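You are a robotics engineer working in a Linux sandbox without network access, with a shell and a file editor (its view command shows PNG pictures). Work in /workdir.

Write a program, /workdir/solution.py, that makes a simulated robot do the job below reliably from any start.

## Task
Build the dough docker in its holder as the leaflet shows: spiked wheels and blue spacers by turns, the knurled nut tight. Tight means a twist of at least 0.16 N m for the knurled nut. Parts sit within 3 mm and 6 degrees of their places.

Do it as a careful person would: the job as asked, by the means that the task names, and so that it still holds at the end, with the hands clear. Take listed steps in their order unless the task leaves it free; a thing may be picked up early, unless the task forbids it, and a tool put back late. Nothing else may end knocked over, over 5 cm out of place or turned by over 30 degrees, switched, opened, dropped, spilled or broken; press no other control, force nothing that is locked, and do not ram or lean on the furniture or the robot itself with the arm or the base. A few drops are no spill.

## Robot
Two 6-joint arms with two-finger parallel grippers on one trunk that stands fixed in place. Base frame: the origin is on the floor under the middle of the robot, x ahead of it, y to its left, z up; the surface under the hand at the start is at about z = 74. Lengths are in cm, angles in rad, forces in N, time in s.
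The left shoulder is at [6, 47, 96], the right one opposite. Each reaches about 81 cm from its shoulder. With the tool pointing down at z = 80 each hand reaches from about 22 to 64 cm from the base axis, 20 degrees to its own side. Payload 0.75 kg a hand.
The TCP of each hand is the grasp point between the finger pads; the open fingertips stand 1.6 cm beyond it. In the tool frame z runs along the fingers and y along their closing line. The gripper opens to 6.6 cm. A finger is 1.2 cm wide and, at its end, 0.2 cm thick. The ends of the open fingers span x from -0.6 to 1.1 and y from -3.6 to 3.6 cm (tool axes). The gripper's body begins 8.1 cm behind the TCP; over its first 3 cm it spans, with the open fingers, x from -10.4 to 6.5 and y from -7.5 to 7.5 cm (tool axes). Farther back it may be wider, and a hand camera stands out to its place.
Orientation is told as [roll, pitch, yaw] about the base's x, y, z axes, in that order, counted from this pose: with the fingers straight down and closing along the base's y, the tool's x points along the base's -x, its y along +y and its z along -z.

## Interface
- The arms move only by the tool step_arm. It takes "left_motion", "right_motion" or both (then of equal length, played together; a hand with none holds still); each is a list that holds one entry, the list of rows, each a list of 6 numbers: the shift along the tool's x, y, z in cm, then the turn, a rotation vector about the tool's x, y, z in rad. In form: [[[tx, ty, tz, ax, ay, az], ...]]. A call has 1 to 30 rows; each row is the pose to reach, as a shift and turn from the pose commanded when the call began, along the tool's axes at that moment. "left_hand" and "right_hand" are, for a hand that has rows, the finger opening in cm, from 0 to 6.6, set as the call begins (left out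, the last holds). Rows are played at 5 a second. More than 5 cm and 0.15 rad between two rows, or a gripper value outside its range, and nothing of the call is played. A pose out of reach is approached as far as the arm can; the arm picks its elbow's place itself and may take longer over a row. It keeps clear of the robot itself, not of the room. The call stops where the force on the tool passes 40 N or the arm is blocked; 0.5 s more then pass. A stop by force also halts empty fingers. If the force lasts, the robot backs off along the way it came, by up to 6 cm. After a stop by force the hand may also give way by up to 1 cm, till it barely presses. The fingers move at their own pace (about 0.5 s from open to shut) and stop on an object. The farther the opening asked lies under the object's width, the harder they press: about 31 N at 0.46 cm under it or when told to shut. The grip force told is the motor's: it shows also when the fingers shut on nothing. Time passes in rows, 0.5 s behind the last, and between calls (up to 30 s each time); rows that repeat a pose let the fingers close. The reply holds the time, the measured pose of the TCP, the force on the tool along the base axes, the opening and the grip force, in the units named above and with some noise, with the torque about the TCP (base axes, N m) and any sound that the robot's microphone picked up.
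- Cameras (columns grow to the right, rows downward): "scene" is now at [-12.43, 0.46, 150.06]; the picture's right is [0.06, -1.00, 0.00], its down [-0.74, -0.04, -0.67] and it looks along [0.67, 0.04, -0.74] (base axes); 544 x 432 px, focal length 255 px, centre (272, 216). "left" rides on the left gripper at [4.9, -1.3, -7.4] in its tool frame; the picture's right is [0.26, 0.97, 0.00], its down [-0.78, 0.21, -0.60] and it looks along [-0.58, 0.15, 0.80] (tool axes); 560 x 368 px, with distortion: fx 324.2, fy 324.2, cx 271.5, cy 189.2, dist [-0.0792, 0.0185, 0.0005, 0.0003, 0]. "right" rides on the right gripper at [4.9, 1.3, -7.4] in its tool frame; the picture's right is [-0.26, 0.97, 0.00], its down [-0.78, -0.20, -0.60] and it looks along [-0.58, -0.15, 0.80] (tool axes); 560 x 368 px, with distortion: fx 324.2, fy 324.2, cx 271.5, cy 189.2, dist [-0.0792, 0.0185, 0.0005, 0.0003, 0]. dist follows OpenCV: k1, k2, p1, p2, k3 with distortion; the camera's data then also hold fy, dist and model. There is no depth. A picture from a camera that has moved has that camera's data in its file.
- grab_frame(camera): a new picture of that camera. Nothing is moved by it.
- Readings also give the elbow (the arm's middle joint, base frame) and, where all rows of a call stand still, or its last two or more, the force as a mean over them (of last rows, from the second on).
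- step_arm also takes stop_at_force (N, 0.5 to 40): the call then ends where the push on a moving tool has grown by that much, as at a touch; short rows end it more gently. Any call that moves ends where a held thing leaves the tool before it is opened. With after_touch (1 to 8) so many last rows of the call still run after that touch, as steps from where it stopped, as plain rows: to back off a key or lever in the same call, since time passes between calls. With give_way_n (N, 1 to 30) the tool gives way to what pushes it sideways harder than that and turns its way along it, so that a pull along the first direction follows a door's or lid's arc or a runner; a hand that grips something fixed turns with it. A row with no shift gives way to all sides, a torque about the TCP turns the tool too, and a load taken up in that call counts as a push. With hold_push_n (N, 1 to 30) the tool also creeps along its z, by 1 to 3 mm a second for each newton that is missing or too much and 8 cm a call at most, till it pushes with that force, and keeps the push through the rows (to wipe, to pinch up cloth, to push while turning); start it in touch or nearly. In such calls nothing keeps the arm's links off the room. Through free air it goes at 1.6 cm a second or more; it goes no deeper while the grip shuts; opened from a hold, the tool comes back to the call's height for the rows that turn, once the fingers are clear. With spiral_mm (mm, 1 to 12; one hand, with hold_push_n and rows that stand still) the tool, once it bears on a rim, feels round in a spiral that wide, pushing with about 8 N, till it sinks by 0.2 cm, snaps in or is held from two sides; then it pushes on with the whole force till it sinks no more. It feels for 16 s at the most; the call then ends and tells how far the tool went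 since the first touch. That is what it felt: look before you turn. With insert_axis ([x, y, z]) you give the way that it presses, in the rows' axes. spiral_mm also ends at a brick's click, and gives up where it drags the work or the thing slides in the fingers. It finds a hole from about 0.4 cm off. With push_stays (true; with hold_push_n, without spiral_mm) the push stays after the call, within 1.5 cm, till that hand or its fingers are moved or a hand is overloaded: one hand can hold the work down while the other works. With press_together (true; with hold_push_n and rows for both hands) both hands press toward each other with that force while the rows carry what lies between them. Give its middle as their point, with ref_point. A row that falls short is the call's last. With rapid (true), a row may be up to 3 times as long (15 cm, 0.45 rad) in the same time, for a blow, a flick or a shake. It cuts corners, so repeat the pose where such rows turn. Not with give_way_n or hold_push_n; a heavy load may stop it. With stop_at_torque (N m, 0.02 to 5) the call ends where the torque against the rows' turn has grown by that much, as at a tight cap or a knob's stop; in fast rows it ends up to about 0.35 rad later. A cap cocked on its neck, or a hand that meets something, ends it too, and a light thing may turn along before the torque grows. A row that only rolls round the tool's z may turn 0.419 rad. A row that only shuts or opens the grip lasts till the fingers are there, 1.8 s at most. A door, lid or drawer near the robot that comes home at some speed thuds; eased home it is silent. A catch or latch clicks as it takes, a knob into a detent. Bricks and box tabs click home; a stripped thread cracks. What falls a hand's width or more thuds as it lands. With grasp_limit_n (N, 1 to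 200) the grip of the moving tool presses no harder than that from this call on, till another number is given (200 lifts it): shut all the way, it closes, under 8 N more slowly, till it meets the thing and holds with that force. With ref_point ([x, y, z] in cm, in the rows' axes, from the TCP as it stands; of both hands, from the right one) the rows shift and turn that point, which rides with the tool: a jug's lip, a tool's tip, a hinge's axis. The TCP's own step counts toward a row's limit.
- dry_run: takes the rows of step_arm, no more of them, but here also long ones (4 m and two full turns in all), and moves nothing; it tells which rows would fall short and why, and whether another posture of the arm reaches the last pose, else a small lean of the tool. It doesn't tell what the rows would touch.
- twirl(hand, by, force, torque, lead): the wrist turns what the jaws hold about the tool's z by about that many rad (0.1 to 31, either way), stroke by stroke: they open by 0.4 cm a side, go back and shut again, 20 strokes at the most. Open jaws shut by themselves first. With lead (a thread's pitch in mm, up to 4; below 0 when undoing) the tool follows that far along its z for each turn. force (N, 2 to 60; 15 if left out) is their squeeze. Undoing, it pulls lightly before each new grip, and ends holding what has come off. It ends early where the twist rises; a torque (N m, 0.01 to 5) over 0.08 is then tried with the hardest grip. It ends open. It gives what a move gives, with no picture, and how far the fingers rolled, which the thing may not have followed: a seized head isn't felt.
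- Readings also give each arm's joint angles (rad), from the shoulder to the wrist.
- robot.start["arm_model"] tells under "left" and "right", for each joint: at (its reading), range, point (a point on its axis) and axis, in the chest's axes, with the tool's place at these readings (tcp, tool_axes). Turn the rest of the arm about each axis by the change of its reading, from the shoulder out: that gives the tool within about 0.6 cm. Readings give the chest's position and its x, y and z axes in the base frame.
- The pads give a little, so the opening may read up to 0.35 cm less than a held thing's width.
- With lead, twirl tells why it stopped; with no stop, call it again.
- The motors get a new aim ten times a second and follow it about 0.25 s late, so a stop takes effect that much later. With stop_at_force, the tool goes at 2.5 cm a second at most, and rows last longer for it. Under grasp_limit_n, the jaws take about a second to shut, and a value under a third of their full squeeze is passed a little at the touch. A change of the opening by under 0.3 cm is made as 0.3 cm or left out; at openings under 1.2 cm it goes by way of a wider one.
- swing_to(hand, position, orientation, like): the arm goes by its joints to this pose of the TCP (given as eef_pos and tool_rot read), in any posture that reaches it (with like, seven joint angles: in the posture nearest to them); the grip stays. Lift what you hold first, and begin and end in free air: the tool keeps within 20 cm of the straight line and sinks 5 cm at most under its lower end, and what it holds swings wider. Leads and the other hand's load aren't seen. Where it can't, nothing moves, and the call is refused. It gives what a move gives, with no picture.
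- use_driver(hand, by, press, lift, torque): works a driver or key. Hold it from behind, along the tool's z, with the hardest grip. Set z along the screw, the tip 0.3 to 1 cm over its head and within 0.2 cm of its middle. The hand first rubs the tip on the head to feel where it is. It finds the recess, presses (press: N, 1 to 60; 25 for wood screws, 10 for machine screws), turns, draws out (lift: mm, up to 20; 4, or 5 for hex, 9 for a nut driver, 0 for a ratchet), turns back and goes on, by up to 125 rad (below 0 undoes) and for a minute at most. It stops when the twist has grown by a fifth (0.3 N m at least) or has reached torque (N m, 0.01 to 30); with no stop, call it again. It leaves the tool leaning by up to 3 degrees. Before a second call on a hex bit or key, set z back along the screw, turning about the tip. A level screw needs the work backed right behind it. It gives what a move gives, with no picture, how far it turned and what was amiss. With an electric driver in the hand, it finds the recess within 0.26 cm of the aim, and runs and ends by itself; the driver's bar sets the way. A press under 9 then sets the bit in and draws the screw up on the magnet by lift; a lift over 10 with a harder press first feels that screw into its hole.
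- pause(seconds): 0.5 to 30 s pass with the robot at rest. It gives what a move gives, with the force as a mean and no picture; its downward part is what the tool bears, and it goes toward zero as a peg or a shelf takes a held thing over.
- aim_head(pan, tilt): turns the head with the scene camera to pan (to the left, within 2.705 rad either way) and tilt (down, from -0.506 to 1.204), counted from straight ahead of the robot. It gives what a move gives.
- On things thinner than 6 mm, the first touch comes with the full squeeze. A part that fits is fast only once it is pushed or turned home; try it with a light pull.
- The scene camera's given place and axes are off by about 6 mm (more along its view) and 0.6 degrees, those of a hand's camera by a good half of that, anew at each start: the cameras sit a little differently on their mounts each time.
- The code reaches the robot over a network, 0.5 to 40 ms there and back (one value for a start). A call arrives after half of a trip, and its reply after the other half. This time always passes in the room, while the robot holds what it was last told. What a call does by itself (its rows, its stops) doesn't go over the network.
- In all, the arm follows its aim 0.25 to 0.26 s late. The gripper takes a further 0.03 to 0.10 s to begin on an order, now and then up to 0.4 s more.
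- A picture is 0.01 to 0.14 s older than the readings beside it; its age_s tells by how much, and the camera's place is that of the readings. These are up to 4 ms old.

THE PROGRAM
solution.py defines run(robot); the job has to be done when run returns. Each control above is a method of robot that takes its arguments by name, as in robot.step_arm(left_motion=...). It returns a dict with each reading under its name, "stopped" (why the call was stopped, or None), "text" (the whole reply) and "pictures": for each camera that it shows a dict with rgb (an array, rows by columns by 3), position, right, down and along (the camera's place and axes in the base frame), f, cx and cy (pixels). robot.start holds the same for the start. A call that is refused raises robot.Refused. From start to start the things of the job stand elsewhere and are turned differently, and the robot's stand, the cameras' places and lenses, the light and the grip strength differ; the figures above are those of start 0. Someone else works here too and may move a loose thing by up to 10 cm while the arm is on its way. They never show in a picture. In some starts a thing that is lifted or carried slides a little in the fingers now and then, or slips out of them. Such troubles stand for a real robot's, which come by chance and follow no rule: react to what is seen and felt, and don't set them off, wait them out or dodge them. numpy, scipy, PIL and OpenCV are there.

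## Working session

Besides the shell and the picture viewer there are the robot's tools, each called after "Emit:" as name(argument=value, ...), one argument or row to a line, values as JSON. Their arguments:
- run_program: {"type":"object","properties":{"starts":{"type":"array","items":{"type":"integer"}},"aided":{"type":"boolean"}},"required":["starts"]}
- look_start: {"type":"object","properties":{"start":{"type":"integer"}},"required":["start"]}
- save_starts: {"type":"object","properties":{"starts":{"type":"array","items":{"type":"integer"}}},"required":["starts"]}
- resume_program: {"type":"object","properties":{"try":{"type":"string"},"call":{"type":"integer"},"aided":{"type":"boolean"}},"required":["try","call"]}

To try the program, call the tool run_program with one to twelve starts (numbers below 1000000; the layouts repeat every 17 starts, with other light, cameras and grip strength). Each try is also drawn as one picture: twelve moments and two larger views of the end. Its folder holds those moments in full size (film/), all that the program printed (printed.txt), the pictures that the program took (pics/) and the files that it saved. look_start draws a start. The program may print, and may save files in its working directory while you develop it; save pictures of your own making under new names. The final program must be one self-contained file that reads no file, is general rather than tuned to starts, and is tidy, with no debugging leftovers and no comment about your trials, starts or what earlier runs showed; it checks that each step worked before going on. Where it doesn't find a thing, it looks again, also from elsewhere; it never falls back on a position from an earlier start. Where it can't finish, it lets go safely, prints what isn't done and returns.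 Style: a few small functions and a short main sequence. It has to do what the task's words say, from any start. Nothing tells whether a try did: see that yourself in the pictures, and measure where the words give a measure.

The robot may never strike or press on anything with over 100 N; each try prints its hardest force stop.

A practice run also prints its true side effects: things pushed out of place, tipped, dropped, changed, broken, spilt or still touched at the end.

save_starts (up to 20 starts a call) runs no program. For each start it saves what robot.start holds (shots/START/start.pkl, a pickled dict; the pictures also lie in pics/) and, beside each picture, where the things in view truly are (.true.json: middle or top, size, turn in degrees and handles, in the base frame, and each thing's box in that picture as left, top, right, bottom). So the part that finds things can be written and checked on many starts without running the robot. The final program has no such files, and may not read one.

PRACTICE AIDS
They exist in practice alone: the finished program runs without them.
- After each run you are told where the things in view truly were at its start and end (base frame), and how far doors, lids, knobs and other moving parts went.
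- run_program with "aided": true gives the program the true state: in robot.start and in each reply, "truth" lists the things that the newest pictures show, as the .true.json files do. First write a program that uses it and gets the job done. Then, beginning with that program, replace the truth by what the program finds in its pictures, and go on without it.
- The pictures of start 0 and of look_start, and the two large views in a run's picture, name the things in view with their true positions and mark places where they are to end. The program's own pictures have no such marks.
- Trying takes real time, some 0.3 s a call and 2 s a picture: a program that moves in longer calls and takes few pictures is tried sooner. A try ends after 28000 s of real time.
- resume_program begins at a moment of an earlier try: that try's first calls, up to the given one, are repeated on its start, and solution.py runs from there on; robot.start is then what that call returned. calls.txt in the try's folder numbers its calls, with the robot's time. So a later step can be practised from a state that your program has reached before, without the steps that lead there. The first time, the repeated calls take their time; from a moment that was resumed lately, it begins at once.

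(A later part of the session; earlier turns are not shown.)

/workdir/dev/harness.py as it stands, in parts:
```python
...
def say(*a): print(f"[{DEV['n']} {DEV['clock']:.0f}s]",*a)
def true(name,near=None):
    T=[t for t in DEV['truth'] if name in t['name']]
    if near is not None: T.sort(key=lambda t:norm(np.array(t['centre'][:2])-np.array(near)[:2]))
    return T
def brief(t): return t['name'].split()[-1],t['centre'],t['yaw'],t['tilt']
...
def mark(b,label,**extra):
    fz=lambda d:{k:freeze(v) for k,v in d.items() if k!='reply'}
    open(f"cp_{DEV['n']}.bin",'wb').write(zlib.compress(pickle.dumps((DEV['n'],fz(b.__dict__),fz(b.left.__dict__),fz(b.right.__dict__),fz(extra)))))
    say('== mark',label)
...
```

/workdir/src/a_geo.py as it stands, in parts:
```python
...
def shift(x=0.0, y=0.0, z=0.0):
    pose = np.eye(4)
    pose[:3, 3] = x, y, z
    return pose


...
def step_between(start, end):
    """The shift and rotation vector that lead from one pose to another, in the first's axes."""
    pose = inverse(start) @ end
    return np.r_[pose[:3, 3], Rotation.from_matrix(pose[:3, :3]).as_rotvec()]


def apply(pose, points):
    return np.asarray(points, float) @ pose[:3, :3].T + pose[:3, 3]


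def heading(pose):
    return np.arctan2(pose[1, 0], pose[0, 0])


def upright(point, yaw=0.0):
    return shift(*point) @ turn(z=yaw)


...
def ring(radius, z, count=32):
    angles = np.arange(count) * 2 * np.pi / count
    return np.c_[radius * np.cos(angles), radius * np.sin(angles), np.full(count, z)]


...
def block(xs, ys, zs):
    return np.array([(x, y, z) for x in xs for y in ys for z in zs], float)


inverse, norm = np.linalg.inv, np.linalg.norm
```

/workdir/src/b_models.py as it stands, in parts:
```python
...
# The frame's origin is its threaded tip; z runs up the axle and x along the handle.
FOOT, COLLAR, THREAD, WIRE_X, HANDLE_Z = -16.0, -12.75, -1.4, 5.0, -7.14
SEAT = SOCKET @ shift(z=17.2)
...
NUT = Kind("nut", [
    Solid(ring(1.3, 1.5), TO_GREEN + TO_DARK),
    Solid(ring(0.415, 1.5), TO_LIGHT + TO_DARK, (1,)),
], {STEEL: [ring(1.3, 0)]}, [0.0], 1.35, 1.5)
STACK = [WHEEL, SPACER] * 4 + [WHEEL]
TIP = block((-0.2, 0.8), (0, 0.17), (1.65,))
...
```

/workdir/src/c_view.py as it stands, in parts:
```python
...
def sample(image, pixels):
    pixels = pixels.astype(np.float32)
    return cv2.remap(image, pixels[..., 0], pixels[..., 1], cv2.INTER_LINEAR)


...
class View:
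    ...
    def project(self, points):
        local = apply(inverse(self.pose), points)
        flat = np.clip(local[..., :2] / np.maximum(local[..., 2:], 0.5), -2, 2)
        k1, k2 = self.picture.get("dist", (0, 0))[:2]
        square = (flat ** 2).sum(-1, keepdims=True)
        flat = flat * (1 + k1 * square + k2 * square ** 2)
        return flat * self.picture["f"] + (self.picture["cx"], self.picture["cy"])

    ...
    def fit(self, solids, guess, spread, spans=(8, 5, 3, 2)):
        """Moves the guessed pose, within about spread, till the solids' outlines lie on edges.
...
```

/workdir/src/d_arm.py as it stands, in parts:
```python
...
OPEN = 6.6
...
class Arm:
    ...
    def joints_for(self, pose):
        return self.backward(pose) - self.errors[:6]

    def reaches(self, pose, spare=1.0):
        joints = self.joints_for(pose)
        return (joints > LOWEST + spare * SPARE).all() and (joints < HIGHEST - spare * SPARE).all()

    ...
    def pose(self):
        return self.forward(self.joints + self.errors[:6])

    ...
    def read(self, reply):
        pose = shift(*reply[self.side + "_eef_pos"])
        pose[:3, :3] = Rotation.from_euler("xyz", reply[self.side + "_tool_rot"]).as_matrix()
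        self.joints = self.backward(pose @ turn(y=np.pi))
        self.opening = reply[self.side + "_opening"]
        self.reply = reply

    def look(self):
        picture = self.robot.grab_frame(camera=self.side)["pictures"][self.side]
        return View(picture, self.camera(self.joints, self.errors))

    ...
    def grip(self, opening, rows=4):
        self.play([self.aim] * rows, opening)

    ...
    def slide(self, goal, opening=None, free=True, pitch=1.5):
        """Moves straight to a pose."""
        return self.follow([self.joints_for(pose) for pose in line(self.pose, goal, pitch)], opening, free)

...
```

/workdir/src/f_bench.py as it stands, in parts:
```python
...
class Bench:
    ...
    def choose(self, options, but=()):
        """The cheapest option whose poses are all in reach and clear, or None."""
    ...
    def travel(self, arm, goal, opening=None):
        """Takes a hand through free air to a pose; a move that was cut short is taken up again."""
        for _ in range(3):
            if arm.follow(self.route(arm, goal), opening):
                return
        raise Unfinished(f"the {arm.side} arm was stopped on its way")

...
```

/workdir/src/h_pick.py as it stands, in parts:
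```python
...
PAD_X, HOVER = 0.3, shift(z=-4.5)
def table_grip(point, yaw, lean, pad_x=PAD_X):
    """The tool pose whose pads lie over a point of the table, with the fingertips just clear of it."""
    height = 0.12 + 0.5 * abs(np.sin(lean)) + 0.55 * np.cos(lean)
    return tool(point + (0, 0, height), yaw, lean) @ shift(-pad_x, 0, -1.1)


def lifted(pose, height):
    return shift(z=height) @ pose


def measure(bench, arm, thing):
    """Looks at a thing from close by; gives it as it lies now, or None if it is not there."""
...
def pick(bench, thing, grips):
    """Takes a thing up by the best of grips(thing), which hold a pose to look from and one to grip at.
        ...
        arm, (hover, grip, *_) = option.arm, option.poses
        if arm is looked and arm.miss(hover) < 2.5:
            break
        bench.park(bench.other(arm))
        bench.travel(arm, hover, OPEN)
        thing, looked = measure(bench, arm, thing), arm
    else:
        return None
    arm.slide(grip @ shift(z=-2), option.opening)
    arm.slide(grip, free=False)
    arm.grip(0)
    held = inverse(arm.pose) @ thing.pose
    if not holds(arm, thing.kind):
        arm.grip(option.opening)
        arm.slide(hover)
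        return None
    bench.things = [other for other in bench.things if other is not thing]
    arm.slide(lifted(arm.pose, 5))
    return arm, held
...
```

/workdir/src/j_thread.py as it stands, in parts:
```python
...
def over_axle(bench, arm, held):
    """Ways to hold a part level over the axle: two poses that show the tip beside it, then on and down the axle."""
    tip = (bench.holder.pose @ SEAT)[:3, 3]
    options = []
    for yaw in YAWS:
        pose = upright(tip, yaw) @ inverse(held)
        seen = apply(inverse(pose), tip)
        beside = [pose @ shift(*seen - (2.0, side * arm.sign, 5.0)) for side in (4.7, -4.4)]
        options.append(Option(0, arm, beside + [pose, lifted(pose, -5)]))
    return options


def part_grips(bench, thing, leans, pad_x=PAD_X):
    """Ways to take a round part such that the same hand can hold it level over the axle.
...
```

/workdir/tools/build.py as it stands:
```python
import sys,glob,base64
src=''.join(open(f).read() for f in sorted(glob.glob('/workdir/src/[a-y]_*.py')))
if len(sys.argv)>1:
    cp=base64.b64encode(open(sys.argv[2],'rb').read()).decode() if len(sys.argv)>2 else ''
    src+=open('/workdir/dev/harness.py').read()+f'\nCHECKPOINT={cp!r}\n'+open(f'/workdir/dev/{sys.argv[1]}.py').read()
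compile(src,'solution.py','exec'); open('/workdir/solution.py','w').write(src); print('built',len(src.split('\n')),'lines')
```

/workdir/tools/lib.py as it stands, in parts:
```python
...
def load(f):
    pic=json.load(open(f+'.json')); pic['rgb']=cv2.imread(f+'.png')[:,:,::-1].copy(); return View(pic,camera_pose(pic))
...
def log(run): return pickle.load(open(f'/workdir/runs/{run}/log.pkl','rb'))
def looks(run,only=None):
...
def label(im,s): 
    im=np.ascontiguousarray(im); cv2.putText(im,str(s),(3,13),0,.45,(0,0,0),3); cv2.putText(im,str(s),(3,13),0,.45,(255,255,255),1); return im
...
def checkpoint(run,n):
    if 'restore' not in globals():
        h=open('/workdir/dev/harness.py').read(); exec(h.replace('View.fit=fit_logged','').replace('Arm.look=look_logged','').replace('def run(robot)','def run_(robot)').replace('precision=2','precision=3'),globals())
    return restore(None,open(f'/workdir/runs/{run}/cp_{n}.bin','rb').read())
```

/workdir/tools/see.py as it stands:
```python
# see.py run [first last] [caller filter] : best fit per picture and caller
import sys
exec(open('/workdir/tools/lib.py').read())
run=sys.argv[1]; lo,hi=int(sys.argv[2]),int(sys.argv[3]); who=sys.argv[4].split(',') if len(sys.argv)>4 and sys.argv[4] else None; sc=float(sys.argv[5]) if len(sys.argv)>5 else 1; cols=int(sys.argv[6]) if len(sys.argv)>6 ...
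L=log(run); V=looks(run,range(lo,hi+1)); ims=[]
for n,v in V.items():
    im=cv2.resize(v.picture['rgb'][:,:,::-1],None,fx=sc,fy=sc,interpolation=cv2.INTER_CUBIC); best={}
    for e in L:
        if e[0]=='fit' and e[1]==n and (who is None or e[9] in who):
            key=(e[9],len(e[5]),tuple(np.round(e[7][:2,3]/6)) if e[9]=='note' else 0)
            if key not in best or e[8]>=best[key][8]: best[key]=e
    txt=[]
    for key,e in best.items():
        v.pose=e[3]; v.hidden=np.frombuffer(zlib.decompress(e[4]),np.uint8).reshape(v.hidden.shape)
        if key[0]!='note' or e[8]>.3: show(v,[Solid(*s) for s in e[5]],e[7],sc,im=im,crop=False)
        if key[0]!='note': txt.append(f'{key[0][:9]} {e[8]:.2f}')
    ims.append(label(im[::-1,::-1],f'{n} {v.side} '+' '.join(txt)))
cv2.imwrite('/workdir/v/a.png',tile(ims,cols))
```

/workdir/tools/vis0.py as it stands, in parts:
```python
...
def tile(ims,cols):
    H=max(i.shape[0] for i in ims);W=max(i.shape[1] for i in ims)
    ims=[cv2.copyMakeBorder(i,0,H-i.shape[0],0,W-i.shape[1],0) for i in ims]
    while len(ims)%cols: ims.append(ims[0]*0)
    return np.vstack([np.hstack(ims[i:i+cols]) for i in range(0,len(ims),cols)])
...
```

View /workdir/v/a.png

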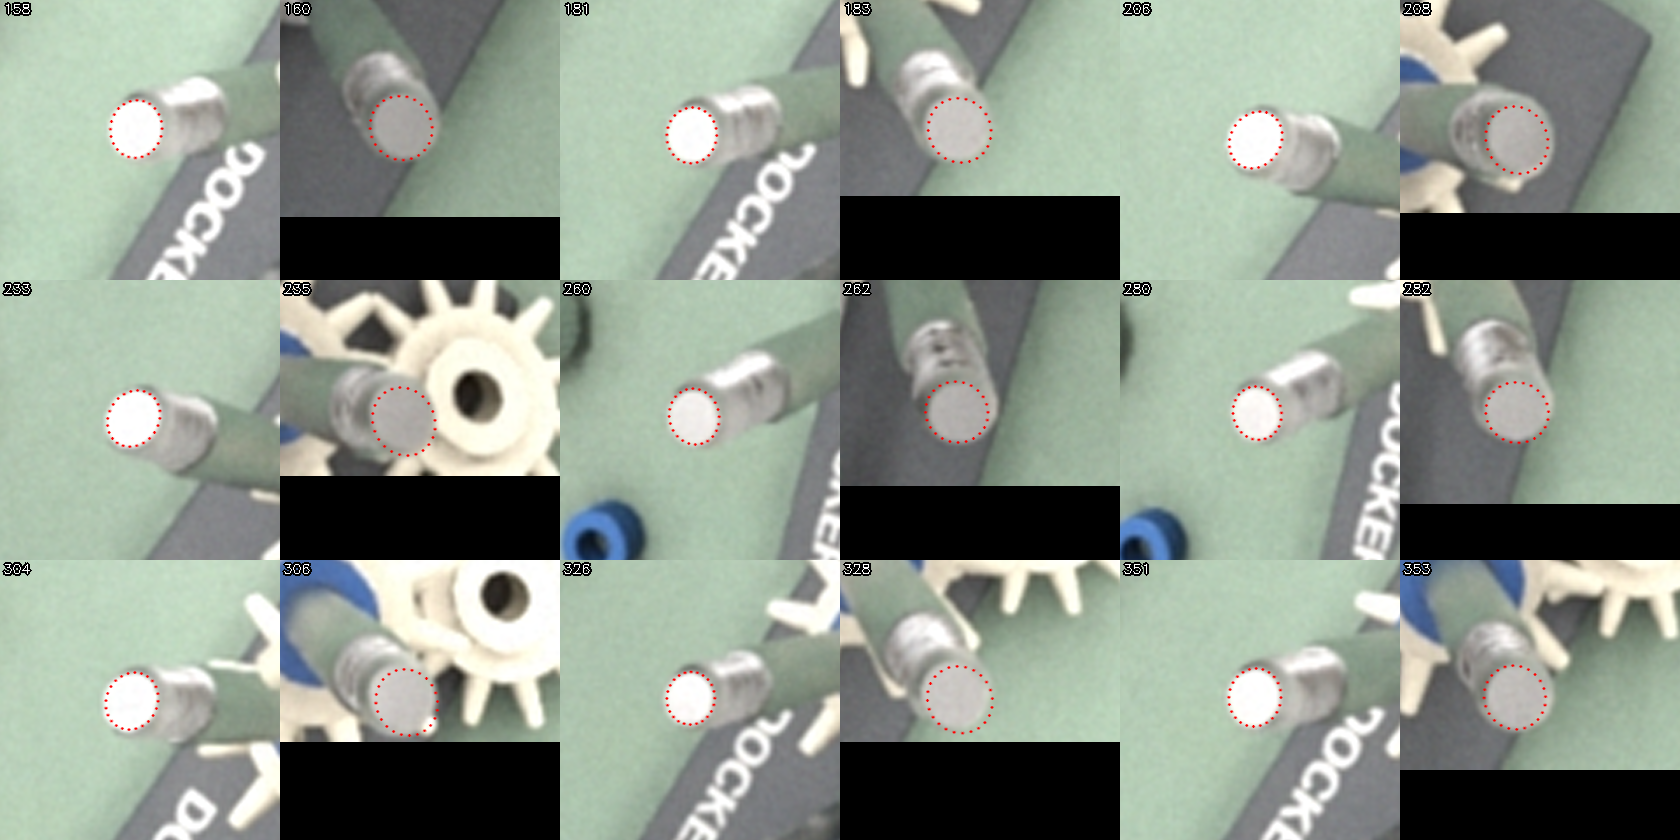

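```bash
cd /workdir && python3 - <<'E'
import re
s=open('src/b_models.py').read()
s=s.replace("-16.0, -12.75, -1.4","-16.0, -12.6, -1.4")
open('src/b_models.py','w').write(s)
s=open('src/j_thread.py').read()
s=s.replace("seen - (2.0, side * arm.sign, 5.0)","seen - (1.8, side * arm.sign, 5.6)")
s+='''

def tip_scores(view, tip):
    """How much each pixel looks like the axle's end: an even grey disc with a darker or greener rim."""
    def around(points):
        steps = view.project(tip + points) - view.project(tip)
        return np.array([cv2.warpAffine(view.colour, np.c_[np.eye(2), -step], view.hidden.shape[::-1]) for step in steps])

    face, rim = around(np.r_[ring(0.2, 0, 16), ring(0.08, 0, 4)]), around(ring(0.37, -0.05, 16))
    rise = rim - face[:16]
    edge = np.clip(np.maximum(-8 * rise[..., 0], 30 * rise[..., 1]), 0, 1).mean(0)
    tint = np.maximum(abs(face.mean(0)[..., 1:]) - (0.08, 0.2), 0).sum(-1)
    return np.float32(edge - 6 * face[..., 0].std(0) - 4 * tint) * (view.hidden == 0)


def find_tip(views, guess, reach=(1.5, 1.5, 1.2)):
    """The point near a guess at which all the views show the axle's end, or None."""
    scores = [tip_scores(view, guess) for view in views]
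    for size in (reach, np.minimum(reach, 0.1)):
        points = guess + block(*[np.linspace(-half, half, 49 if half else 1) for half in size]).reshape(49, -1, 3)
        found = np.array([sample(score, view.project(points)) for score, view in zip(scores, views)]).reshape(len(views), -1)
        best = found.sum(0).argmax()
        guess = points.reshape(-1, 3)[best]
    return (guess if found[:, best].min() > 0.6 else None), found[:, best]


def in_hand(arm, view, kind, held):
    return view.fit(kind.solids, arm.pose @ held, [0.3] * 3 + [0.03, 0.03, 0.1], (16, 10, 6, 3, 2))
'''
open('src/j_thread.py','w').write(s)
E
cat > dev/e8.py <<'E'
def pr(tag,arm,kind,held,g):
    p=(arm.pose@held@shift(z=kind.thickness/2))[:3,3]; T=[t for t in true(kind.name,p) if abs(t['centre'][2]-p[2])<1]
    say(tag,brief(T[0])[1:] if T else None,'lag',((arm.pose-g)@held)[:3,3],arm.opening,arm.reply.get(arm.side+'_contact_force'))
def go(b,k,kind,lean):
    thing=min([t for t in b.things if t.kind is kind],key=lambda t:norm(t.pose[:2,3]-(35,20)))
    arm,held=pick(b,thing,lambda t:part_grips(b,t,[lean],0 if kind is NUT else PAD_X)); arm.load=np.array([[*held[:3,3],kind.radius]])
    o=b.choose(over_axle(b,arm,held),but=[b.built]); views=[]; fits=[]
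    b.travel(arm,o.poses[0])
    for p in o.poses[:2]:
        if views: arm.slide(p,pitch=3)
        views.append(b.look(arm)); f=in_hand(arm,views[-1],kind,held); fits.append((f.support,inverse(arm.pose)@f.pose))
    tip,sc=find_tip(views,(b.holder.pose@SEAT)[:3,3]); say(k,kind.name,arm.side,lean,'tip',tip,sc,'hand',held[:3,3],[(round(s,2),step_between(held,h)) for s,h in fits])
    held=max(fits,key=lambda f:f[0])[1]; part=o.poses[2]@held; g=shift(*(tip-part[:3,3]))@o.poses[2]
    for z in (1.5,.9,.4):
        arm.slide(lifted(g,z),pitch=2.5); pr(f'  {z}',arm,kind,held,lifted(g,z))
    b.look(arm)
    return arm,held,g
def experiment(b):
    for k,kind in enumerate(STACK):
        arm,held,g=go(b,k,kind,(.45,.45,.2,.2,.65,.65,0,0,.45)[k]); room=-COLLAR-sum(x.thickness for x in STACK[:k])
        for z in (-1,-2.5,-min(5,room-.5)):
            arm.slide(lifted(g,z),free=False,pitch=.6); pr(f'  {z}',arm,kind,held,lifted(g,z))
            if (arm.pose-lifted(g,z))[2,3]>.7: return
            if z==-2.5: b.look(arm)
        arm.grip(min(OPEN,2*kind.radius+1.5)); arm.load=arm.load[:0]; arm.slide(lifted(g,3),OPEN); b.look(arm); b.built.append(kind); mark(b,k)
    arm,held,g=go(b,9,NUT,0); mark(b,'nut over',held=held,g=g,arm=arm)
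E
python3 tools/build.py e8 runs/019_start7/cp_150.bin
```

```text
built 1104 lines
```

Emit:
resume_program(
  try="019_start7",
  call=150,
  aided=true,
)

```text
start 7: the program ran to its end; ended at 374 s after 126 calls; force stops 0; side effects: none; picture: runs/021_start7/film.png
truly, at the start (base frame, cm): docker holder middle [44.3, -0.9, 79.4], turned -94.0 degrees; docker frame middle [35.9, -29.6, 75.3], turned -98.0 degrees; spiked wheel middle [35.3, 24.8, 74.7], turned -51.0 degrees; spiked wheel middle [30.1, 39.7, 74.7], turned 137.0 degrees; spiked wheel middle [45.5, 23.0, 74.7], turned 105.0 degrees; spiked wheel middle [50.8, 39.4, 74.7], turned 121.0 degrees; wheel spacer middle [33.8, -4.6, 74.5], turned -170.0 degrees; spiked wheel middle [55.3, 9.4, 74.7], turned -102.0 degrees; knurled nut middle [30.3, 0.8, 74.7], turned 18.0 degrees
truly, at the end (base frame, cm): docker holder middle [44.3, -0.9, 79.4], turned -94.0 degrees; docker frame middle [44.1, -2.4, 83.2], turned -94.0 degrees; spiked wheel middle [44.8, 6.6, 79.3], turned -1.0 degrees; spiked wheel middle [44.8, 6.6, 84.1], turned -165.0 degrees; spiked wheel middle [44.7, 6.6, 81.7], turned 122.0 degrees; wheel spacer middle [44.8, 6.6, 85.3], turned -135.0 degrees; spiked wheel middle [50.8, 39.4, 74.7], turned 121.0 degrees; wheel spacer middle [33.8, -4.6, 74.5], turned -170.0 degrees; spiked wheel middle [55.3, 9.4, 74.7], turned -102.0 degrees; knurled nut middle [30.5, 0.7, 74.7], turned 19.0 degrees; leaflet middle [74.5, -10.3, 87.3], turned -87.0 degrees
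0.13 -0.04] 1.87 [-0.1, 0.0, 1.7]
[229 316s]   -2.5 ([44.8, 6.5, 89.4], 95.0, 0) lag [ 0.   -0.06 -0.05] 1.87 [-0.3, -1.1, 0.4]
[231 318s]   -5 ([44.9, 6.5, 87.0], 95.0, 0) lag [ 0.03 -0.09  0.04] 1.87 [-0.3, -0.2, 0.6]
[234 321s] == mark 3
[244 335s] 4 wheel left 0.65 tip [44.69  6.94 91.03] [0.94 0.93] hand [-0.32  0.08  1.71] [(np.float64(0.78), array([-0.05, -0.1 ,  0.01, -0.02,  0.02, -0.  ])), (np.float64(0.8), array([-0.06, -0.09,  0.  , -0.  ,  0.03, -0.  ]))]
[245 337s]   1.5 ([44.9, 6.7, 93.4], -165.0, 1) lag [0.1  0.17 0.01] 5.37 [-3.0, 2.4, -0.4]
[246 338s]   0.9 ([44.8, 6.6, 92.8], -166.0, 0) lag [-0.02  0.01  0.05] 5.37 [-0.4, 1.3, 0.1]
[247 338s]   0.4 ([44.8, 6.5, 92.5], -165.0, 1) lag [-0.   -0.06  0.2 ] 5.37 [-0.1, -0.2, 1.3]
[249 340s]   -1 ([44.8, 6.5, 90.9], -165.0, 1) lag [ 0.05 -0.06 -0.02] 5.37 [0.5, -0.4, 0.9]
[250 341s]   -2.5 ([44.7, 6.5, 89.3], -165.0, 1) lag [-0.03 -0.02 -0.12] 5.37 [-0.1, -0.6, 1.0]
[252 343s]   -5 ([44.8, 6.5, 86.9], -165.0, 1) lag [ 0.01 -0.04  0.02] 5.37 [0.5, 0.3, 1.2]
[255 346s] == mark 4
[265 363s] 5 spacer left 0.65 tip [44.68  6.92 91.02] [0.98 0.89] hand [-0.26  0.21  1.78] [(np.float64(0.77), array([ 0.05, -0.16, -0.17, -0.01,  0.02, -0.02])), (np.float64(0.92), array([ 0.12, -0.15,  0.05, -0.  ,  0.01,  0.01]))]
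[266 364s]   1.5 ([44.7, 6.6, 93.1], -135.0, 0) lag [-0.09  0.01 -0.08] 1.9 [-2.3, 1.7, 0.1]
[267 365s]   0.9 ([44.7, 6.4, 92.7], -135.0, 0) lag [-0.04 -0.1   0.07] 1.9 [-0.7, -0.3, 0.5]
[268 366s]   0.4 ([44.9, 6.5, 92.2], -135.0, 0) lag [ 0.08 -0.08  0.08] 1.9 [0.4, -1.1, 1.8]
[270 368s]   -1 ([44.9, 6.6, 90.8], -135.0, 0) lag [0.14 0.01 0.08] 1.9 [0.2, 0.5, 0.5]
[271 369s]   -2.5 ([44.9, 6.6, 89.2], -135.0, 0) lag [ 0.11  0.08 -0.02] 1.9 [-1.8, 0.5, 1.7]
[273 371s]   -5 ([45.0, 6.6, 86.8], -135.0, 1) lag [0.17 0.08 0.14] 1.9 [0.3, -0.1, 0.8]
[276 374s] == mark 5
Traceback (most recent call last):
  File "solution.py", line 1072, in run
    DEV['bench']=b; experiment(b)
                    ~~~~~~~~~~^^^
  File "solution.py", line 1097, in experiment
    arm,held,g=go(b,k,kind,(.45,.45,.2,.2,.65,.65,0,0,.45)[k]); room=-COLLAR-sum(x.thickness for x in STACK[:k])
               ~~^^^^^^^^^^^^^^^^^^^^^^^^^^^^^^^^^^^^^^^^^^^^^
  File "solution.py", line 1083, in go
    arm,held=pick(b,thing,lambda t:part_grips(b,t,[lean],0 if kind is NUT else PAD_X)); arm.load=np.array([[*held[:3,3],kind.radius]])
    ^^^^^^^^
TypeError: cannot unpack non-iterable NoneType object
[276 374s] end; real 286 cpu 5
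```

```bash
cd /workdir && sed 's/np.float64//g; s/array//g' runs/021_start7/printed.txt | head -40
```

```text
[160 233s] 0 wheel left 0.45 tip [44.7   7.   91.05] [0.97 0.91] hand [-0.11 -0.    1.69] [((0.9), ([ 0.01,  0.02, -0.07,  0.  ,  0.01, -0.01])), ((0.89), ([ 0.01,  0.03, -0.11,  0.01,  0.01, -0.01]))]
[161 235s]   1.5 ([44.8, 6.8, 93.4], -1.0, 1) lag [0.03 0.2  0.01] 5.36 [-3.6, 2.3, -0.7]
[162 236s]   0.9 ([45.0, 6.6, 93.0], -1.0, 1) lag [0.21 0.01 0.29] 5.36 [-0.2, 0.8, 1.2]
[163 237s]   0.4 ([44.8, 6.6, 92.3], -1.0, 1) lag [ 0.04 -0.04 -0.01] 5.36 [0.3, -0.9, 1.3]
[165 238s]   -1 ([44.8, 6.5, 91.0], -1.0, 1) lag [-0.02 -0.07  0.07] 5.36 [0.7, -0.5, 2.0]
[166 240s]   -2.5 ([44.8, 6.5, 89.4], -1.0, 1) lag [-0.02 -0.06  0.06] 5.36 [0.4, -0.8, 1.3]
[168 241s]   -5 ([44.7, 6.6, 86.9], -1.0, 1) lag [-0.04 -0.03  0.04] 5.36 [0.8, 0.1, 1.3]
[171 245s] == mark 0
[181 261s] 1 spacer left 0.45 tip [44.7   7.   91.08] [0.97 0.96] hand [-0.19  0.32  2.24] [((0.79), ([ 0.27, -0.16,  0.38, -0.  , -0.01,  0.01])), ((0.87), ([ 0.27, -0.17,  0.43, -0.  ,  0.  , -0.  ]))]
[182 263s]   1.5 ([44.8, 6.7, 93.4], -87.0, 0) lag [-0.01  0.1   0.12] 1.85 [-2.5, 2.4, -1.1]
[183 264s]   0.9 ([44.9, 6.5, 92.8], -86.0, 0) lag [ 0.16 -0.07  0.05] 1.85 [-1.2, -0.7, 1.1]
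[184 265s]   0.4 ([44.8, 6.7, 92.1], -87.0, 0) lag [ 0.01  0.08 -0.06] 1.85 [1.2, -1.6, 0.7]
[186 266s]   -1 ([44.9, 6.6, 90.9], -87.0, 0) lag [ 0.06 -0.02  0.06] 1.85 [-0.2, 0.3, 0.6]
[187 268s]   -2.5 ([44.8, 6.6, 89.3], -87.0, 0) lag [-0.03  0.06 -0.01] 1.85 [0.2, 0.8, 1.4]
[189 269s]   -5 ([44.8, 6.6, 86.8], -87.0, 0) lag [-0.04  0.03  0.05] 1.85 [0.2, -0.3, 1.0]
[192 273s] == mark 1
[202 285s] 2 wheel left 0.2 tip [44.76  7.01 91.14] [0.95 0.83] hand [0.02 0.2  1.82] [((0.85), ([ 0.14, -0.23,  0.01, -0.01, -0.01, -0.01])), ((0.85), ([ 0.13, -0.22, -0.01, -0.  , -0.  , -0.01]))]
[203 287s]   1.5 ([44.8, 6.6, 93.5], 119.0, 0) lag [0.02 0.02 0.01] 5.36 [-3.5, 3.2, 0.1]
[204 288s]   0.9 ([45.0, 6.5, 93.3], 119.0, 1) lag [ 0.15 -0.1   0.44] 5.36 [2.0, -1.1, 1.3]
[205 289s]   0.4 ([44.9, 6.6, 92.2], 119.0, 1) lag [ 0.11  0.05 -0.18] 5.36 [0.4, -0.4, 1.0]
[207 290s]   -1 ([44.8, 6.7, 91.0], 119.0, 1) lag [-0.04  0.08  0.02] 5.36 [0.4, -0.5, 0.6]
[208 292s]   -2.5 ([44.8, 6.7, 89.5], 120.0, 1) lag [-0.07  0.1   0.04] 5.36 [0.4, -0.6, 1.3]
[210 293s]   -5 ([44.7, 6.7, 87.0], 120.0, 1) lag [-0.1   0.09  0.01] 5.36 [1.1, -0.7, 0.6]
[213 297s] == mark 2
[223 310s] 3 spacer left 0.2 tip [44.73  7.04 91.13] [0.98 0.86] hand [-0.07  0.11  2.12] [((0.82), ([ 0.03, -0.12,  0.21, -0.01,  0.  , -0.  ])), ((0.89), ([ 0.02, -0.12,  0.2 , -0.  ,  0.  ,  0.01]))]
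[224 311s]   1.5 ([44.8, 6.8, 93.6], 96.0, 1) lag [0.01 0.29 0.15] 1.87 [-4.5, 3.3, -0.7]
[225 312s]   0.9 ([44.9, 6.6, 92.8], 95.0, 0) lag [0.1  0.04 0.  ] 1.87 [-2.1, 3.4, -0.4]
[226 313s]   0.4 ([44.8, 6.5, 92.5], 95.0, 1) lag [-0.01 -0.11  0.13] 1.87 [-0.5, -1.1, 0.6]
[228 315s]   -1 ([44.9, 6.4, 90.9], 95.0, 0) lag [ 0.02 -0.13 -0.04] 1.87 [-0.1, 0.0, 1.7]
[229 316s]   -2.5 ([44.8, 6.5, 89.4], 95.0, 0) lag [ 0.   -0.06 -0.05] 1.87 [-0.3, -1.1, 0.4]
[231 318s]   -5 ([44.9, 6.5, 87.0], 95.0, 0) lag [ 0.03 -0.09  0.04] 1.87 [-0.3, -0.2, 0.6]
[234 321s] == mark 3
[244 335s] 4 wheel left 0.65 tip [44.69  6.94 91.03] [0.94 0.93] hand [-0.32  0.08  1.71] [((0.78), ([-0.05, -0.1 ,  0.01, -0.02,  0.02, -0.  ])), ((0.8), ([-0.06, -0.09,  0.  , -0.  ,  0.03, -0.  ]))]
[245 337s]   1.5 ([44.9, 6.7, 93.4], -165.0, 1) lag [0.1  0.17 0.01] 5.37 [-3.0, 2.4, -0.4]
[246 338s]   0.9 ([44.8, 6.6, 92.8], -166.0, 0) lag [-0.02  0.01  0.05] 5.37 [-0.4, 1.3, 0.1]
[247 338s]   0.4 ([44.8, 6.5, 92.5], -165.0, 1) lag [-0.   -0.06  0.2 ] 5.37 [-0.1, -0.2, 1.3]
[249 340s]   -1 ([44.8, 6.5, 90.9], -165.0, 1) lag [ 0.05 -0.06 -0.02] 5.37 [0.5, -0.4, 0.9]
[250 341s]   -2.5 ([44.7, 6.5, 89.3], -165.0, 1) lag [-0.03 -0.02 -0.12] 5.37 [-0.1, -0.6, 1.0]
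[252 343s]   -5 ([44.8, 6.5, 86.9], -165.0, 1) lag [ 0.01 -0.04  0.02] 5.37 [0.5, 0.3, 1.2]
[255 346s] == mark 4
```

```bash
cd /workdir && cat > tools/t1.py <<'E'
exec(open('/workdir/tools/lib.py').read())
V=looks('021_start7')
ns=[164,167,171,185,188,192,206,209,213,227,230,234,248,251,255,269,272,276]
cv2.imwrite('v/a.png',tile([label(V[n].picture['rgb'][::-1,::-1,::-1][120:,140:420],n) for n in ns],6))
E
python3 tools/t1.py
python3 - <<'E'
s=open('/workdir/dev/e8.py').read()
s=s.replace("part_grips(b,t,[lean],0","part_grips(b,t,[lean] if kind is NUT else [lean,.2,.45],0").replace("    for k,kind in enumerate(STACK):\n","    for k,kind in list(enumerate(STACK))[len(b.built)-1:]:\n")
open('/workdir/dev/e8.py','w').write(s)
E
python3 tools/build.py e8 runs/021_start7/cp_276.bin
```

```text
built 1104 lines
```

View /workdir/v/a.png

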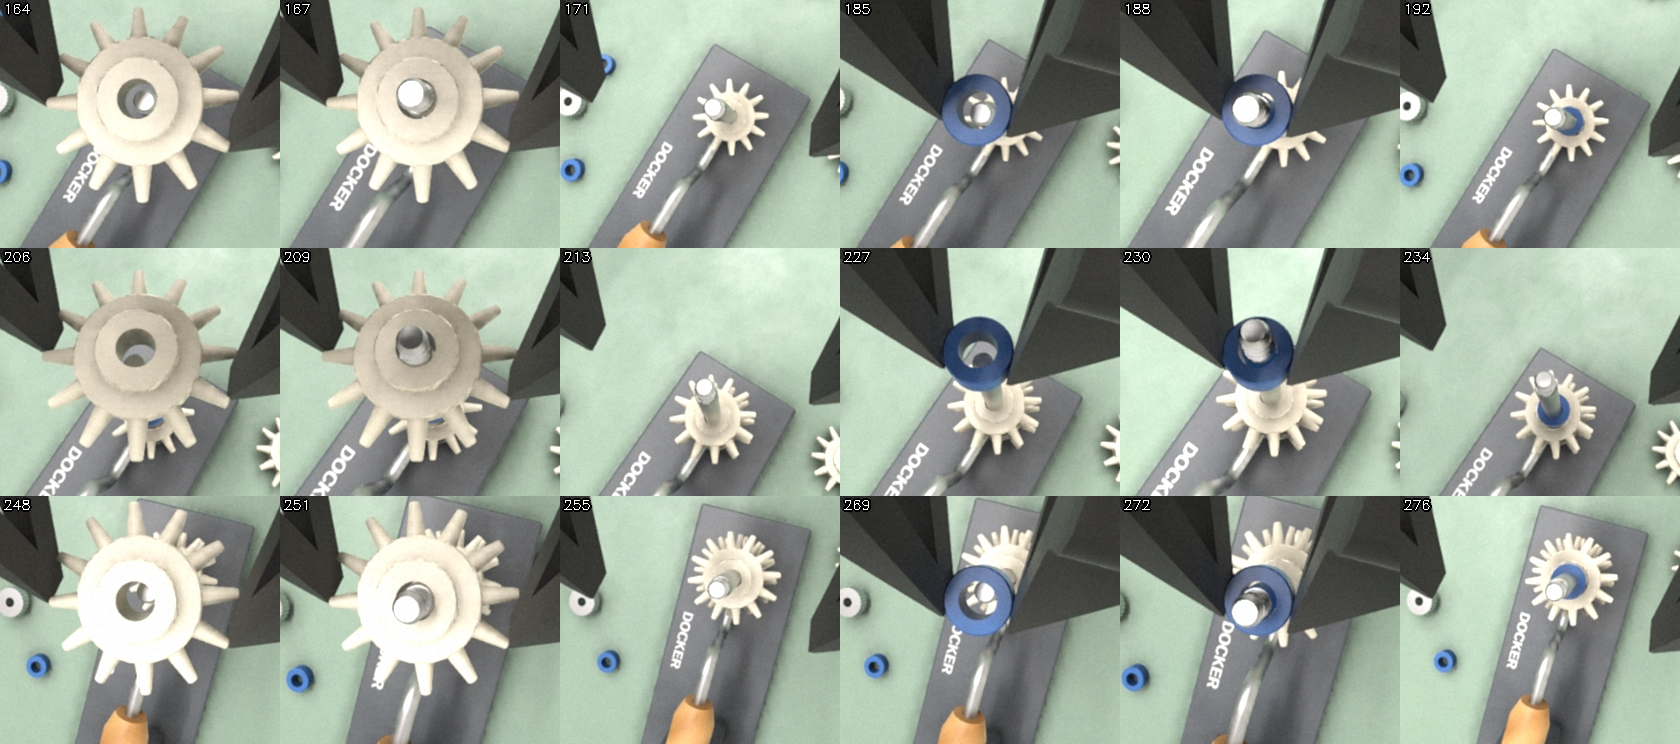

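Emit:
resume_program(
  try="021_start7",
  call=276,
  aided=true,
)

```text
start 7: the program ran to its end; ended at 385 s after 7 calls; force stops 0; side effects: none; picture: runs/022_start7/film.png
truly, at the start (base frame, cm): docker holder middle [44.3, -0.9, 79.4], turned -94.0 degrees; docker frame middle [35.9, -29.6, 75.3], turned -98.0 degrees; spiked wheel middle [35.3, 24.8, 74.7], turned -51.0 degrees; spiked wheel middle [30.1, 39.7, 74.7], turned 137.0 degrees; spiked wheel middle [45.5, 23.0, 74.7], turned 105.0 degrees; spiked wheel middle [50.8, 39.4, 74.7], turned 121.0 degrees; wheel spacer middle [33.8, -4.6, 74.5], turned -170.0 degrees; spiked wheel middle [55.3, 9.4, 74.7], turned -102.0 degrees; knurled nut middle [30.3, 0.8, 74.7], turned 18.0 degrees
truly, at the end (base frame, cm): docker holder middle [44.3, -0.9, 79.4], turned -94.0 degrees; docker frame middle [44.1, -2.4, 83.2], turned -94.0 degrees; spiked wheel middle [44.8, 6.6, 79.3], turned -1.0 degrees; spiked wheel middle [44.8, 6.6, 84.1], turned -165.0 degrees; spiked wheel middle [44.7, 6.6, 81.7], turned 122.0 degrees; spiked wheel middle [50.8, 39.4, 74.7], turned 121.0 degrees; wheel spacer middle [33.8, -4.6, 74.5], turned -170.0 degrees; spiked wheel middle [55.7, 9.5, 74.7], turned -102.0 degrees; knurled nut middle [30.5, 0.7, 74.7], turned 19.0 degrees; leaflet middle [74.5, -10.3, 87.3], turned -87.0 degrees
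Traceback (most recent call last):
  File "solution.py", line 1072, in run
    DEV['bench']=b; experiment(b)
                    ~~~~~~~~~~^^^
  File "solution.py", line 1097, in experiment
    arm,held,g=go(b,k,kind,(.45,.45,.2,.2,.65,.65,0,0,.45)[k]); room=-COLLAR-sum(x.thickness for x in STACK[:k])
               ~~^^^^^^^^^^^^^^^^^^^^^^^^^^^^^^^^^^^^^^^^^^^^^
  File "solution.py", line 1083, in go
    arm,held=pick(b,thing,lambda t:part_grips(b,t,[lean] if kind is NUT else [lean,.2,.45],0 if kind is NUT else PAD_X)); arm.load=np.array([[*held[:3,3],kind.radius]])
    ^^^^^^^^
TypeError: cannot unpack non-iterable NoneType object
[283 385s] end; real 14 cpu 1
```

```bash
cd /workdir && cat > tools/calls.py <<'E'
import sys
exec(open('/workdir/tools/lib.py').read())
run,lo,hi=sys.argv[1],int(sys.argv[2]),int(sys.argv[3])
for e in log(run):
    if e[0]=='call' and lo<=e[1]<=hi:
        k,r=e[3],e[4]; side='left' if 'left_motion' in k or 'left' in k.values() else 'right'
        print(e[1],e[2],side,len(k.get(side+'_motion',[[]])[0]),k.get(side+'_hand'),*[r.get(side+x) for x in ('_eef_pos','_opening','_gripper_force','_contact_force')],r.get('stopped') or '')
E
python3 tools/calls.py 022_start7 277 290; python3 tools/see.py 022_start7 277 290 measure 1.5 2
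```

```text
277 step_arm left 13 6.6 [54.87, 11.95, 79.58] 6.6 0.0 [-3.3, 2.9, 1.0] 
278 grab_frame left 0 None None None None None 
279 step_arm left 3 6.6 [55.44, 10.54, 78.13] 6.6 0.1 [-4.7, 3.6, 1.1] 
280 step_arm left 3 None [55.36, 9.94, 76.08] 6.6 0.1 [-0.2, 0.2, 1.5] 
281 step_arm left 4 0.0 [55.42, 9.86, 76.19] 3.4 22.4 [0.5, 0.8, 3.5] 
282 step_arm left 4 6.6 [55.41, 9.85, 76.2] 6.6 0.1 [2.2, -1.2, 0.4] 
283 step_arm left 4 None [54.75, 11.98, 79.22] 6.6 0.0 [4.8, -2.1, -2.7] 
```

View /workdir/v/a.png

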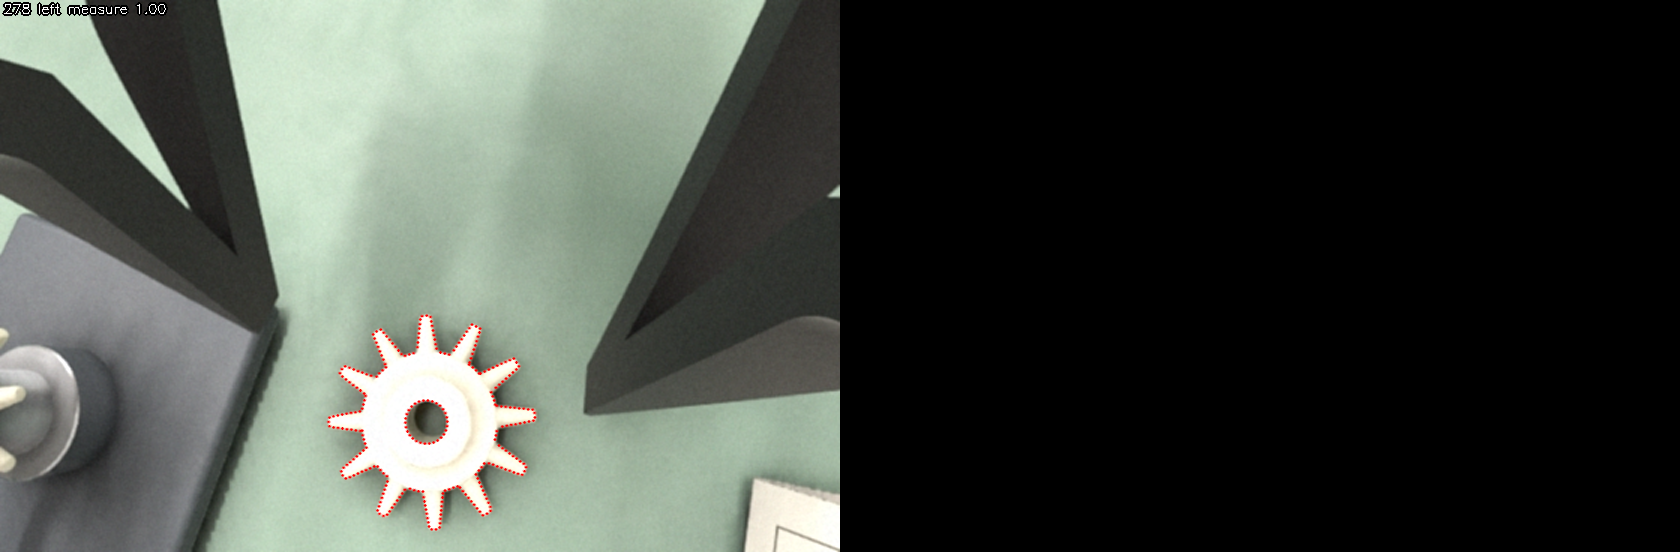

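```bash
cd /workdir && cat > tools/t3.py <<'E'
exec(open('/workdir/tools/lib.py').read())
for run in ('020_start7','021_start7','022_start7'):
    b=checkpoint('021_start7',276); a=b.left; last=None
    for e in log(run):
        if e[0]=='fit' and e[9]=='measure': last=e
        if e[0]=='call' and e[3].get('left_hand')==0.0 and last and len(last[5])>5:
            a.read(e[4]); T=a.pose; h=inverse(last[7])@T
            tips=apply(T,TIP)[:,2].min()-last[7][2,3]
            print(run,e[1],'wheel',last[7][:3,3],'lean',round(np.arccos(-T[2,2]),2),'tips over',round(tips,2),'yaw',round(np.degrees(heading(h))%30),'held',inverse(h)[:3,3],a.opening,e[4]['left_contact_force'])
E
python3 tools/t3.py
```

```text
020_start7 155 wheel [34.595 25.186 73.989] lean 0.45 tips over 0.01 yaw 15 held [-0.076  0.118  1.72 ] 5.36 [-1.2, 1.3, 2.4]
020_start7 203 wheel [45.257 23.452 73.897] lean 0.2 tips over 0.26 yaw 15 held [0.004 0.558 1.956] 5.36 [-1.0, 1.0, 1.9]
020_start7 257 wheel [29.666 39.947 73.973] lean 0.6 tips over 0.08 yaw 15 held [-0.164  0.114  1.766] 5.37 [-0.3, 0.9, 1.7]
020_start7 301 wheel [56.609 10.168 73.89 ] lean 0.31 tips over 0.08 yaw 15 held [-0.11   0.14   1.764] 5.36 [2.2, -1.2, 4.7]
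020_start7 348 wheel [50.393 39.812 73.95 ] lean 0.44 tips over 0.05 yaw 15 held [-0.068  0.039  1.773] 5.37 [-1.9, -0.4, 1.7]
021_start7 155 wheel [34.601 25.183 73.996] lean 0.45 tips over 0.0 yaw 15 held [-0.115 -0.001  1.692] 5.36 [0.1, 1.0, 2.6]
021_start7 197 wheel [45.242 23.441 73.907] lean 0.2 tips over 0.13 yaw 15 held [0.02  0.203 1.823] 5.36 [-2.1, 0.9, 1.7]
021_start7 239 wheel [29.597 39.915 73.95 ] lean 0.65 tips over 0.12 yaw 15 held [-0.318  0.08   1.708] 5.37 [1.0, 0.6, 5.7]
022_start7 281 wheel [55.157  9.857 73.895] lean 0.46 tips over 0.77 yaw 15 held [-0.489  0.415  2.366] 3.4 [0.5, 0.8, 3.5]
```

```bash
cd /workdir && python3 - <<'E'
s=open('src/d_arm.py').read()
s+='''
    def land(self, goal):
        """Comes down to a pose, aiming lower while it stays too high; tells how high it is held up."""
        high, lower = np.inf, 0
        for _ in range(3):
            self.slide(lifted(goal, -lower), free=False, pitch=0.7)
            before, high = high, self.pose[2, 3] - goal[2, 3]
            if high < 0.15 or high > before - 0.1:
                break
            lower += min(high, 0.6)
        return high
'''
open('src/d_arm.py','w').write(s)
s=open('src/h_pick.py').read()
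s=s.replace('''def lifted(pose, height):
    return shift(z=height) @ pose


''','')
s=s.replace('''    arm.slide(grip @ shift(z=-2), option.opening)
    arm.slide(grip, free=False)
''','''    for short in (2.8, 1.6):
        arm.slide(grip @ shift(z=-short), option.opening)
    arm.land(grip)
''')
open('src/h_pick.py','w').write(s)
s=open('src/a_geo.py').read()
s=s.replace('''def heading(pose):''','''def lifted(pose, height):
    return shift(z=height) @ pose


def heading(pose):''')
open('src/a_geo.py','w').write(s)
E
python3 tools/build.py e8 runs/021_start7/cp_276.bin
```

```text
built 1116 lines
```

Emit:
resume_program(
  try="021_start7",
  call=276,
  aided=true,
)

```text
start 7: the program ran to its end; ended at 450 s after 67 calls; force stops 0; side effects: none; picture: runs/023_start7/film.png
truly, at the start (base frame, cm): docker holder middle [44.3, -0.9, 79.4], turned -94.0 degrees; docker frame middle [35.9, -29.6, 75.3], turned -98.0 degrees; spiked wheel middle [35.3, 24.8, 74.7], turned -51.0 degrees; spiked wheel middle [30.1, 39.7, 74.7], turned 137.0 degrees; spiked wheel middle [45.5, 23.0, 74.7], turned 105.0 degrees; spiked wheel middle [50.8, 39.4, 74.7], turned 121.0 degrees; wheel spacer middle [33.8, -4.6, 74.5], turned -170.0 degrees; spiked wheel middle [55.3, 9.4, 74.7], turned -102.0 degrees; knurled nut middle [30.3, 0.8, 74.7], turned 18.0 degrees
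truly, at the end (base frame, cm): docker holder middle [44.3, -0.9, 79.4], turned -94.0 degrees; docker frame middle [44.1, -2.3, 83.2], turned -94.0 degrees; spiked wheel middle [44.8, 6.6, 79.3], turned -1.0 degrees; spiked wheel middle [44.8, 6.6, 84.0], turned -165.0 degrees; spiked wheel middle [44.7, 6.6, 81.7], turned 122.0 degrees; spiked wheel middle [44.7, 6.6, 88.8], turned 120.0 degrees; spiked wheel middle [44.8, 6.6, 86.4], turned -90.0 degrees; knurled nut middle [30.5, 0.7, 74.7], turned 19.0 degrees; leaflet middle [74.5, -10.3, 87.3], turned -87.0 degrees
.8, 6.6, 90.8], -90.0, 1) lag [ 0.    0.01 -0.1 ] 5.36 [0.1, 0.3, 0.5]
[293 394s]   -2.5 ([44.8, 6.6, 89.4], -90.0, 1) lag [ 0.01  0.01 -0.01] 5.36 [0.5, -0.6, 1.8]
[295 396s]   -4.9 ([44.8, 6.6, 87.0], -90.0, 1) lag [-0.02  0.02  0.  ] 5.36 [-0.3, -0.4, 1.0]
[298 399s] == mark 6
[309 414s] 7 spacer left 0 tip [44.72  6.98 91.04] [0.96 0.83] hand [-0.27 -0.1   1.76] [(np.float64(0.85), array([-0.1 , -0.16, -0.16,  0.  , -0.01, -0.  ])), (np.float64(0.89), array([-0.1 , -0.17, -0.1 ,  0.  ,  0.  ,  0.02]))]
[310 416s]   1.5 ([44.8, 6.7, 93.2], -153.0, 1) lag [-0.04  0.15  0.02] 1.85 [-1.8, 2.4, -0.2]
[311 417s]   0.9 ([45.0, 6.5, 92.8], -153.0, 0) lag [ 0.21 -0.06  0.22] 1.85 [-0.1, 0.4, 0.6]
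[312 418s]   0.4 ([44.7, 6.4, 92.1], -153.0, 1) lag [-0.12 -0.16 -0.  ] 1.85 [-0.5, -0.7, 1.6]
[314 419s]   -1 ([44.8, 6.7, 90.8], -153.0, 0) lag [-0.    0.11  0.1 ] 1.85 [0.3, -0.4, 1.8]
[315 420s]   -2.5 ([44.8, 6.7, 89.3], -153.0, 0) lag [0.02 0.12 0.09] 1.85 [0.2, -0.1, 1.1]
[317 422s]   -3.5 ([44.7, 6.6, 88.2], -153.0, 1) lag [-0.1   0.03  0.03] 1.85 [-0.3, 0.5, 1.4]
[320 425s] == mark 7
[331 439s] 8 wheel left 0.45 tip [44.71  7.02 91.05] [0.97 0.8 ] hand [0.07 0.14 1.9 ] [(np.float64(0.83), array([ 0.16, -0.02, -0.01, -0.01, -0.02, -0.  ])), (np.float64(0.82), array([ 0.15, -0.02,  0.  , -0.01, -0.01, -0.  ]))]
[332 441s]   1.5 ([45.0, 6.8, 93.3], 119.0, 0) lag [ 0.25  0.18 -0.07] 5.36 [-3.3, 1.9, -0.7]
[333 442s]   0.9 ([44.9, 6.6, 93.1], 119.0, 1) lag [0.16 0.01 0.26] 5.36 [1.3, -1.1, 0.8]
[334 443s]   0.4 ([44.8, 6.6, 92.4], 120.0, 1) lag [ 0.01 -0.03  0.04] 5.36 [1.2, -0.1, 0.5]
[336 444s]   -1 ([44.8, 6.5, 90.9], 120.0, 1) lag [-0.   -0.06 -0.01] 5.36 [0.6, 0.6, 1.2]
[337 446s]   -2.5 ([44.8, 6.6, 89.4], 120.0, 1) lag [-0.   -0.01  0.02] 5.36 [-0.8, 0.3, 0.8]
[339 447s]   -2.5 ([44.7, 6.6, 89.2], 119.0, 0) lag [-0.09 -0.01 -0.22] 5.36 [-2.6, 2.3, 0.1]
[343 450s] == mark 8
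Traceback (most recent call last):
  File "solution.py", line 1084, in run
    DEV['bench']=b; experiment(b)
                    ~~~~~~~~~~^^^
  File "solution.py", line 1115, in experiment
    arm,held,g=go(b,9,NUT,0); mark(b,'nut over',held=held,g=g,arm=arm)
               ~~^^^^^^^^^^^
  File "solution.py", line 1095, in go
    arm,held=pick(b,thing,lambda t:part_grips(b,t,[lean] if kind is NUT else [lean,.2,.45],0 if kind is NUT else PAD_X)); arm.load=np.array([[*held[:3,3],kind.radius]])
    ^^^^^^^^
TypeError: cannot unpack non-iterable NoneType object
[343 450s] end; real 145 cpu 3
```

```bash
cd /workdir && cat > tools/t3.py <<'E'
exec(open('/workdir/tools/lib.py').read())
b=checkpoint('023_start7',343); a=b.left
print([(t.kind.name,t.pose[:3,3]) for t in b.things]); nut=[t for t in b.things if t.kind is NUT][0]
p=nut.pose[:3,3]; held=inverse(table_grip(p,0,0,0))@upright(p); print(held)
for o in over_axle(b,a,held): print([int(a.reaches(q)) for q in o.poses],a.joints_for(o.poses[2]))
E
python3 tools/t3.py
```

```text
[('nut', array([30.56 ,  1.076, 74.014]))]
[[ 1.    0.    0.    0.  ]
 [ 0.   -1.    0.    0.  ]
 [ 0.   -0.   -1.    1.77]
 [ 0.    0.    0.    1.  ]]
[1, 0, 1, 1] [-0.814  0.808  0.745  0.012  1.573  2.36 ]
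[1, 0, 1, 1] [-0.814  0.808  0.745  0.012  1.573  2.098]
[1, 0, 1, 1] [-0.814  0.808  0.745  0.012  1.573  1.836]
[1, 0, 1, 1] [-0.814  0.808  0.745  0.012  1.573  1.574]
[1, 0, 1, 1] [-0.814  0.808  0.745  0.012  1.573  1.313]
[1, 0, 1, 1] [-0.814  0.808  0.745  0.012  1.573  1.051]
[1, 0, 1, 1] [-0.814  0.808  0.745  0.012  1.573  0.789]
[1, 0, 1, 1] [-0.814  0.808  0.745  0.012  1.573  0.527]
[0, 0, 1, 1] [-0.814  0.808  0.745  0.012  1.573  0.265]
[0, 0, 1, 1] [-0.814  0.808  0.745  0.012  1.573  0.004]
[0, 0, 1, 1] [-0.814  0.808  0.745  0.012  1.573 -0.258]
[0, 1, 1, 1] [-0.814  0.808  0.745  0.012  1.573 -0.52 ]
[0, 1, 1, 1] [-0.814  0.808  0.745  0.012  1.573 -0.782]
[0, 1, 1, 1] [-0.814  0.808  0.745  0.012  1.573 -1.044]
[0, 1, 1, 1] [-0.814  0.808  0.745  0.012  1.573 -1.305]
[0, 1, 1, 1] [-0.814  0.808  0.745  0.012  1.573 -1.567]
[0, 1, 1, 1] [-0.814  0.808  0.745  0.012  1.573 -1.829]
[0, 1, 1, 1] [-0.814  0.808  0.745  0.012  1.573 -2.091]
[0, 1, 1, 1] [-0.814  0.808  0.745  0.012  1.573 -2.353]
[0, 1, 1, 1] [-0.814  0.808  0.745  0.012  1.573 -2.614]
[0, 0, 1, 1] [-0.814  0.808  0.745  0.012  1.573 -2.876]
[0, 0, 0, 0] [-0.814  0.808  0.745  0.012  1.573  3.145]
[0, 0, 1, 1] [-0.814  0.808  0.745  0.012  1.573  2.883]
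[1, 0, 1, 1] [-0.814  0.808  0.745  0.012  1.573  2.622]
```

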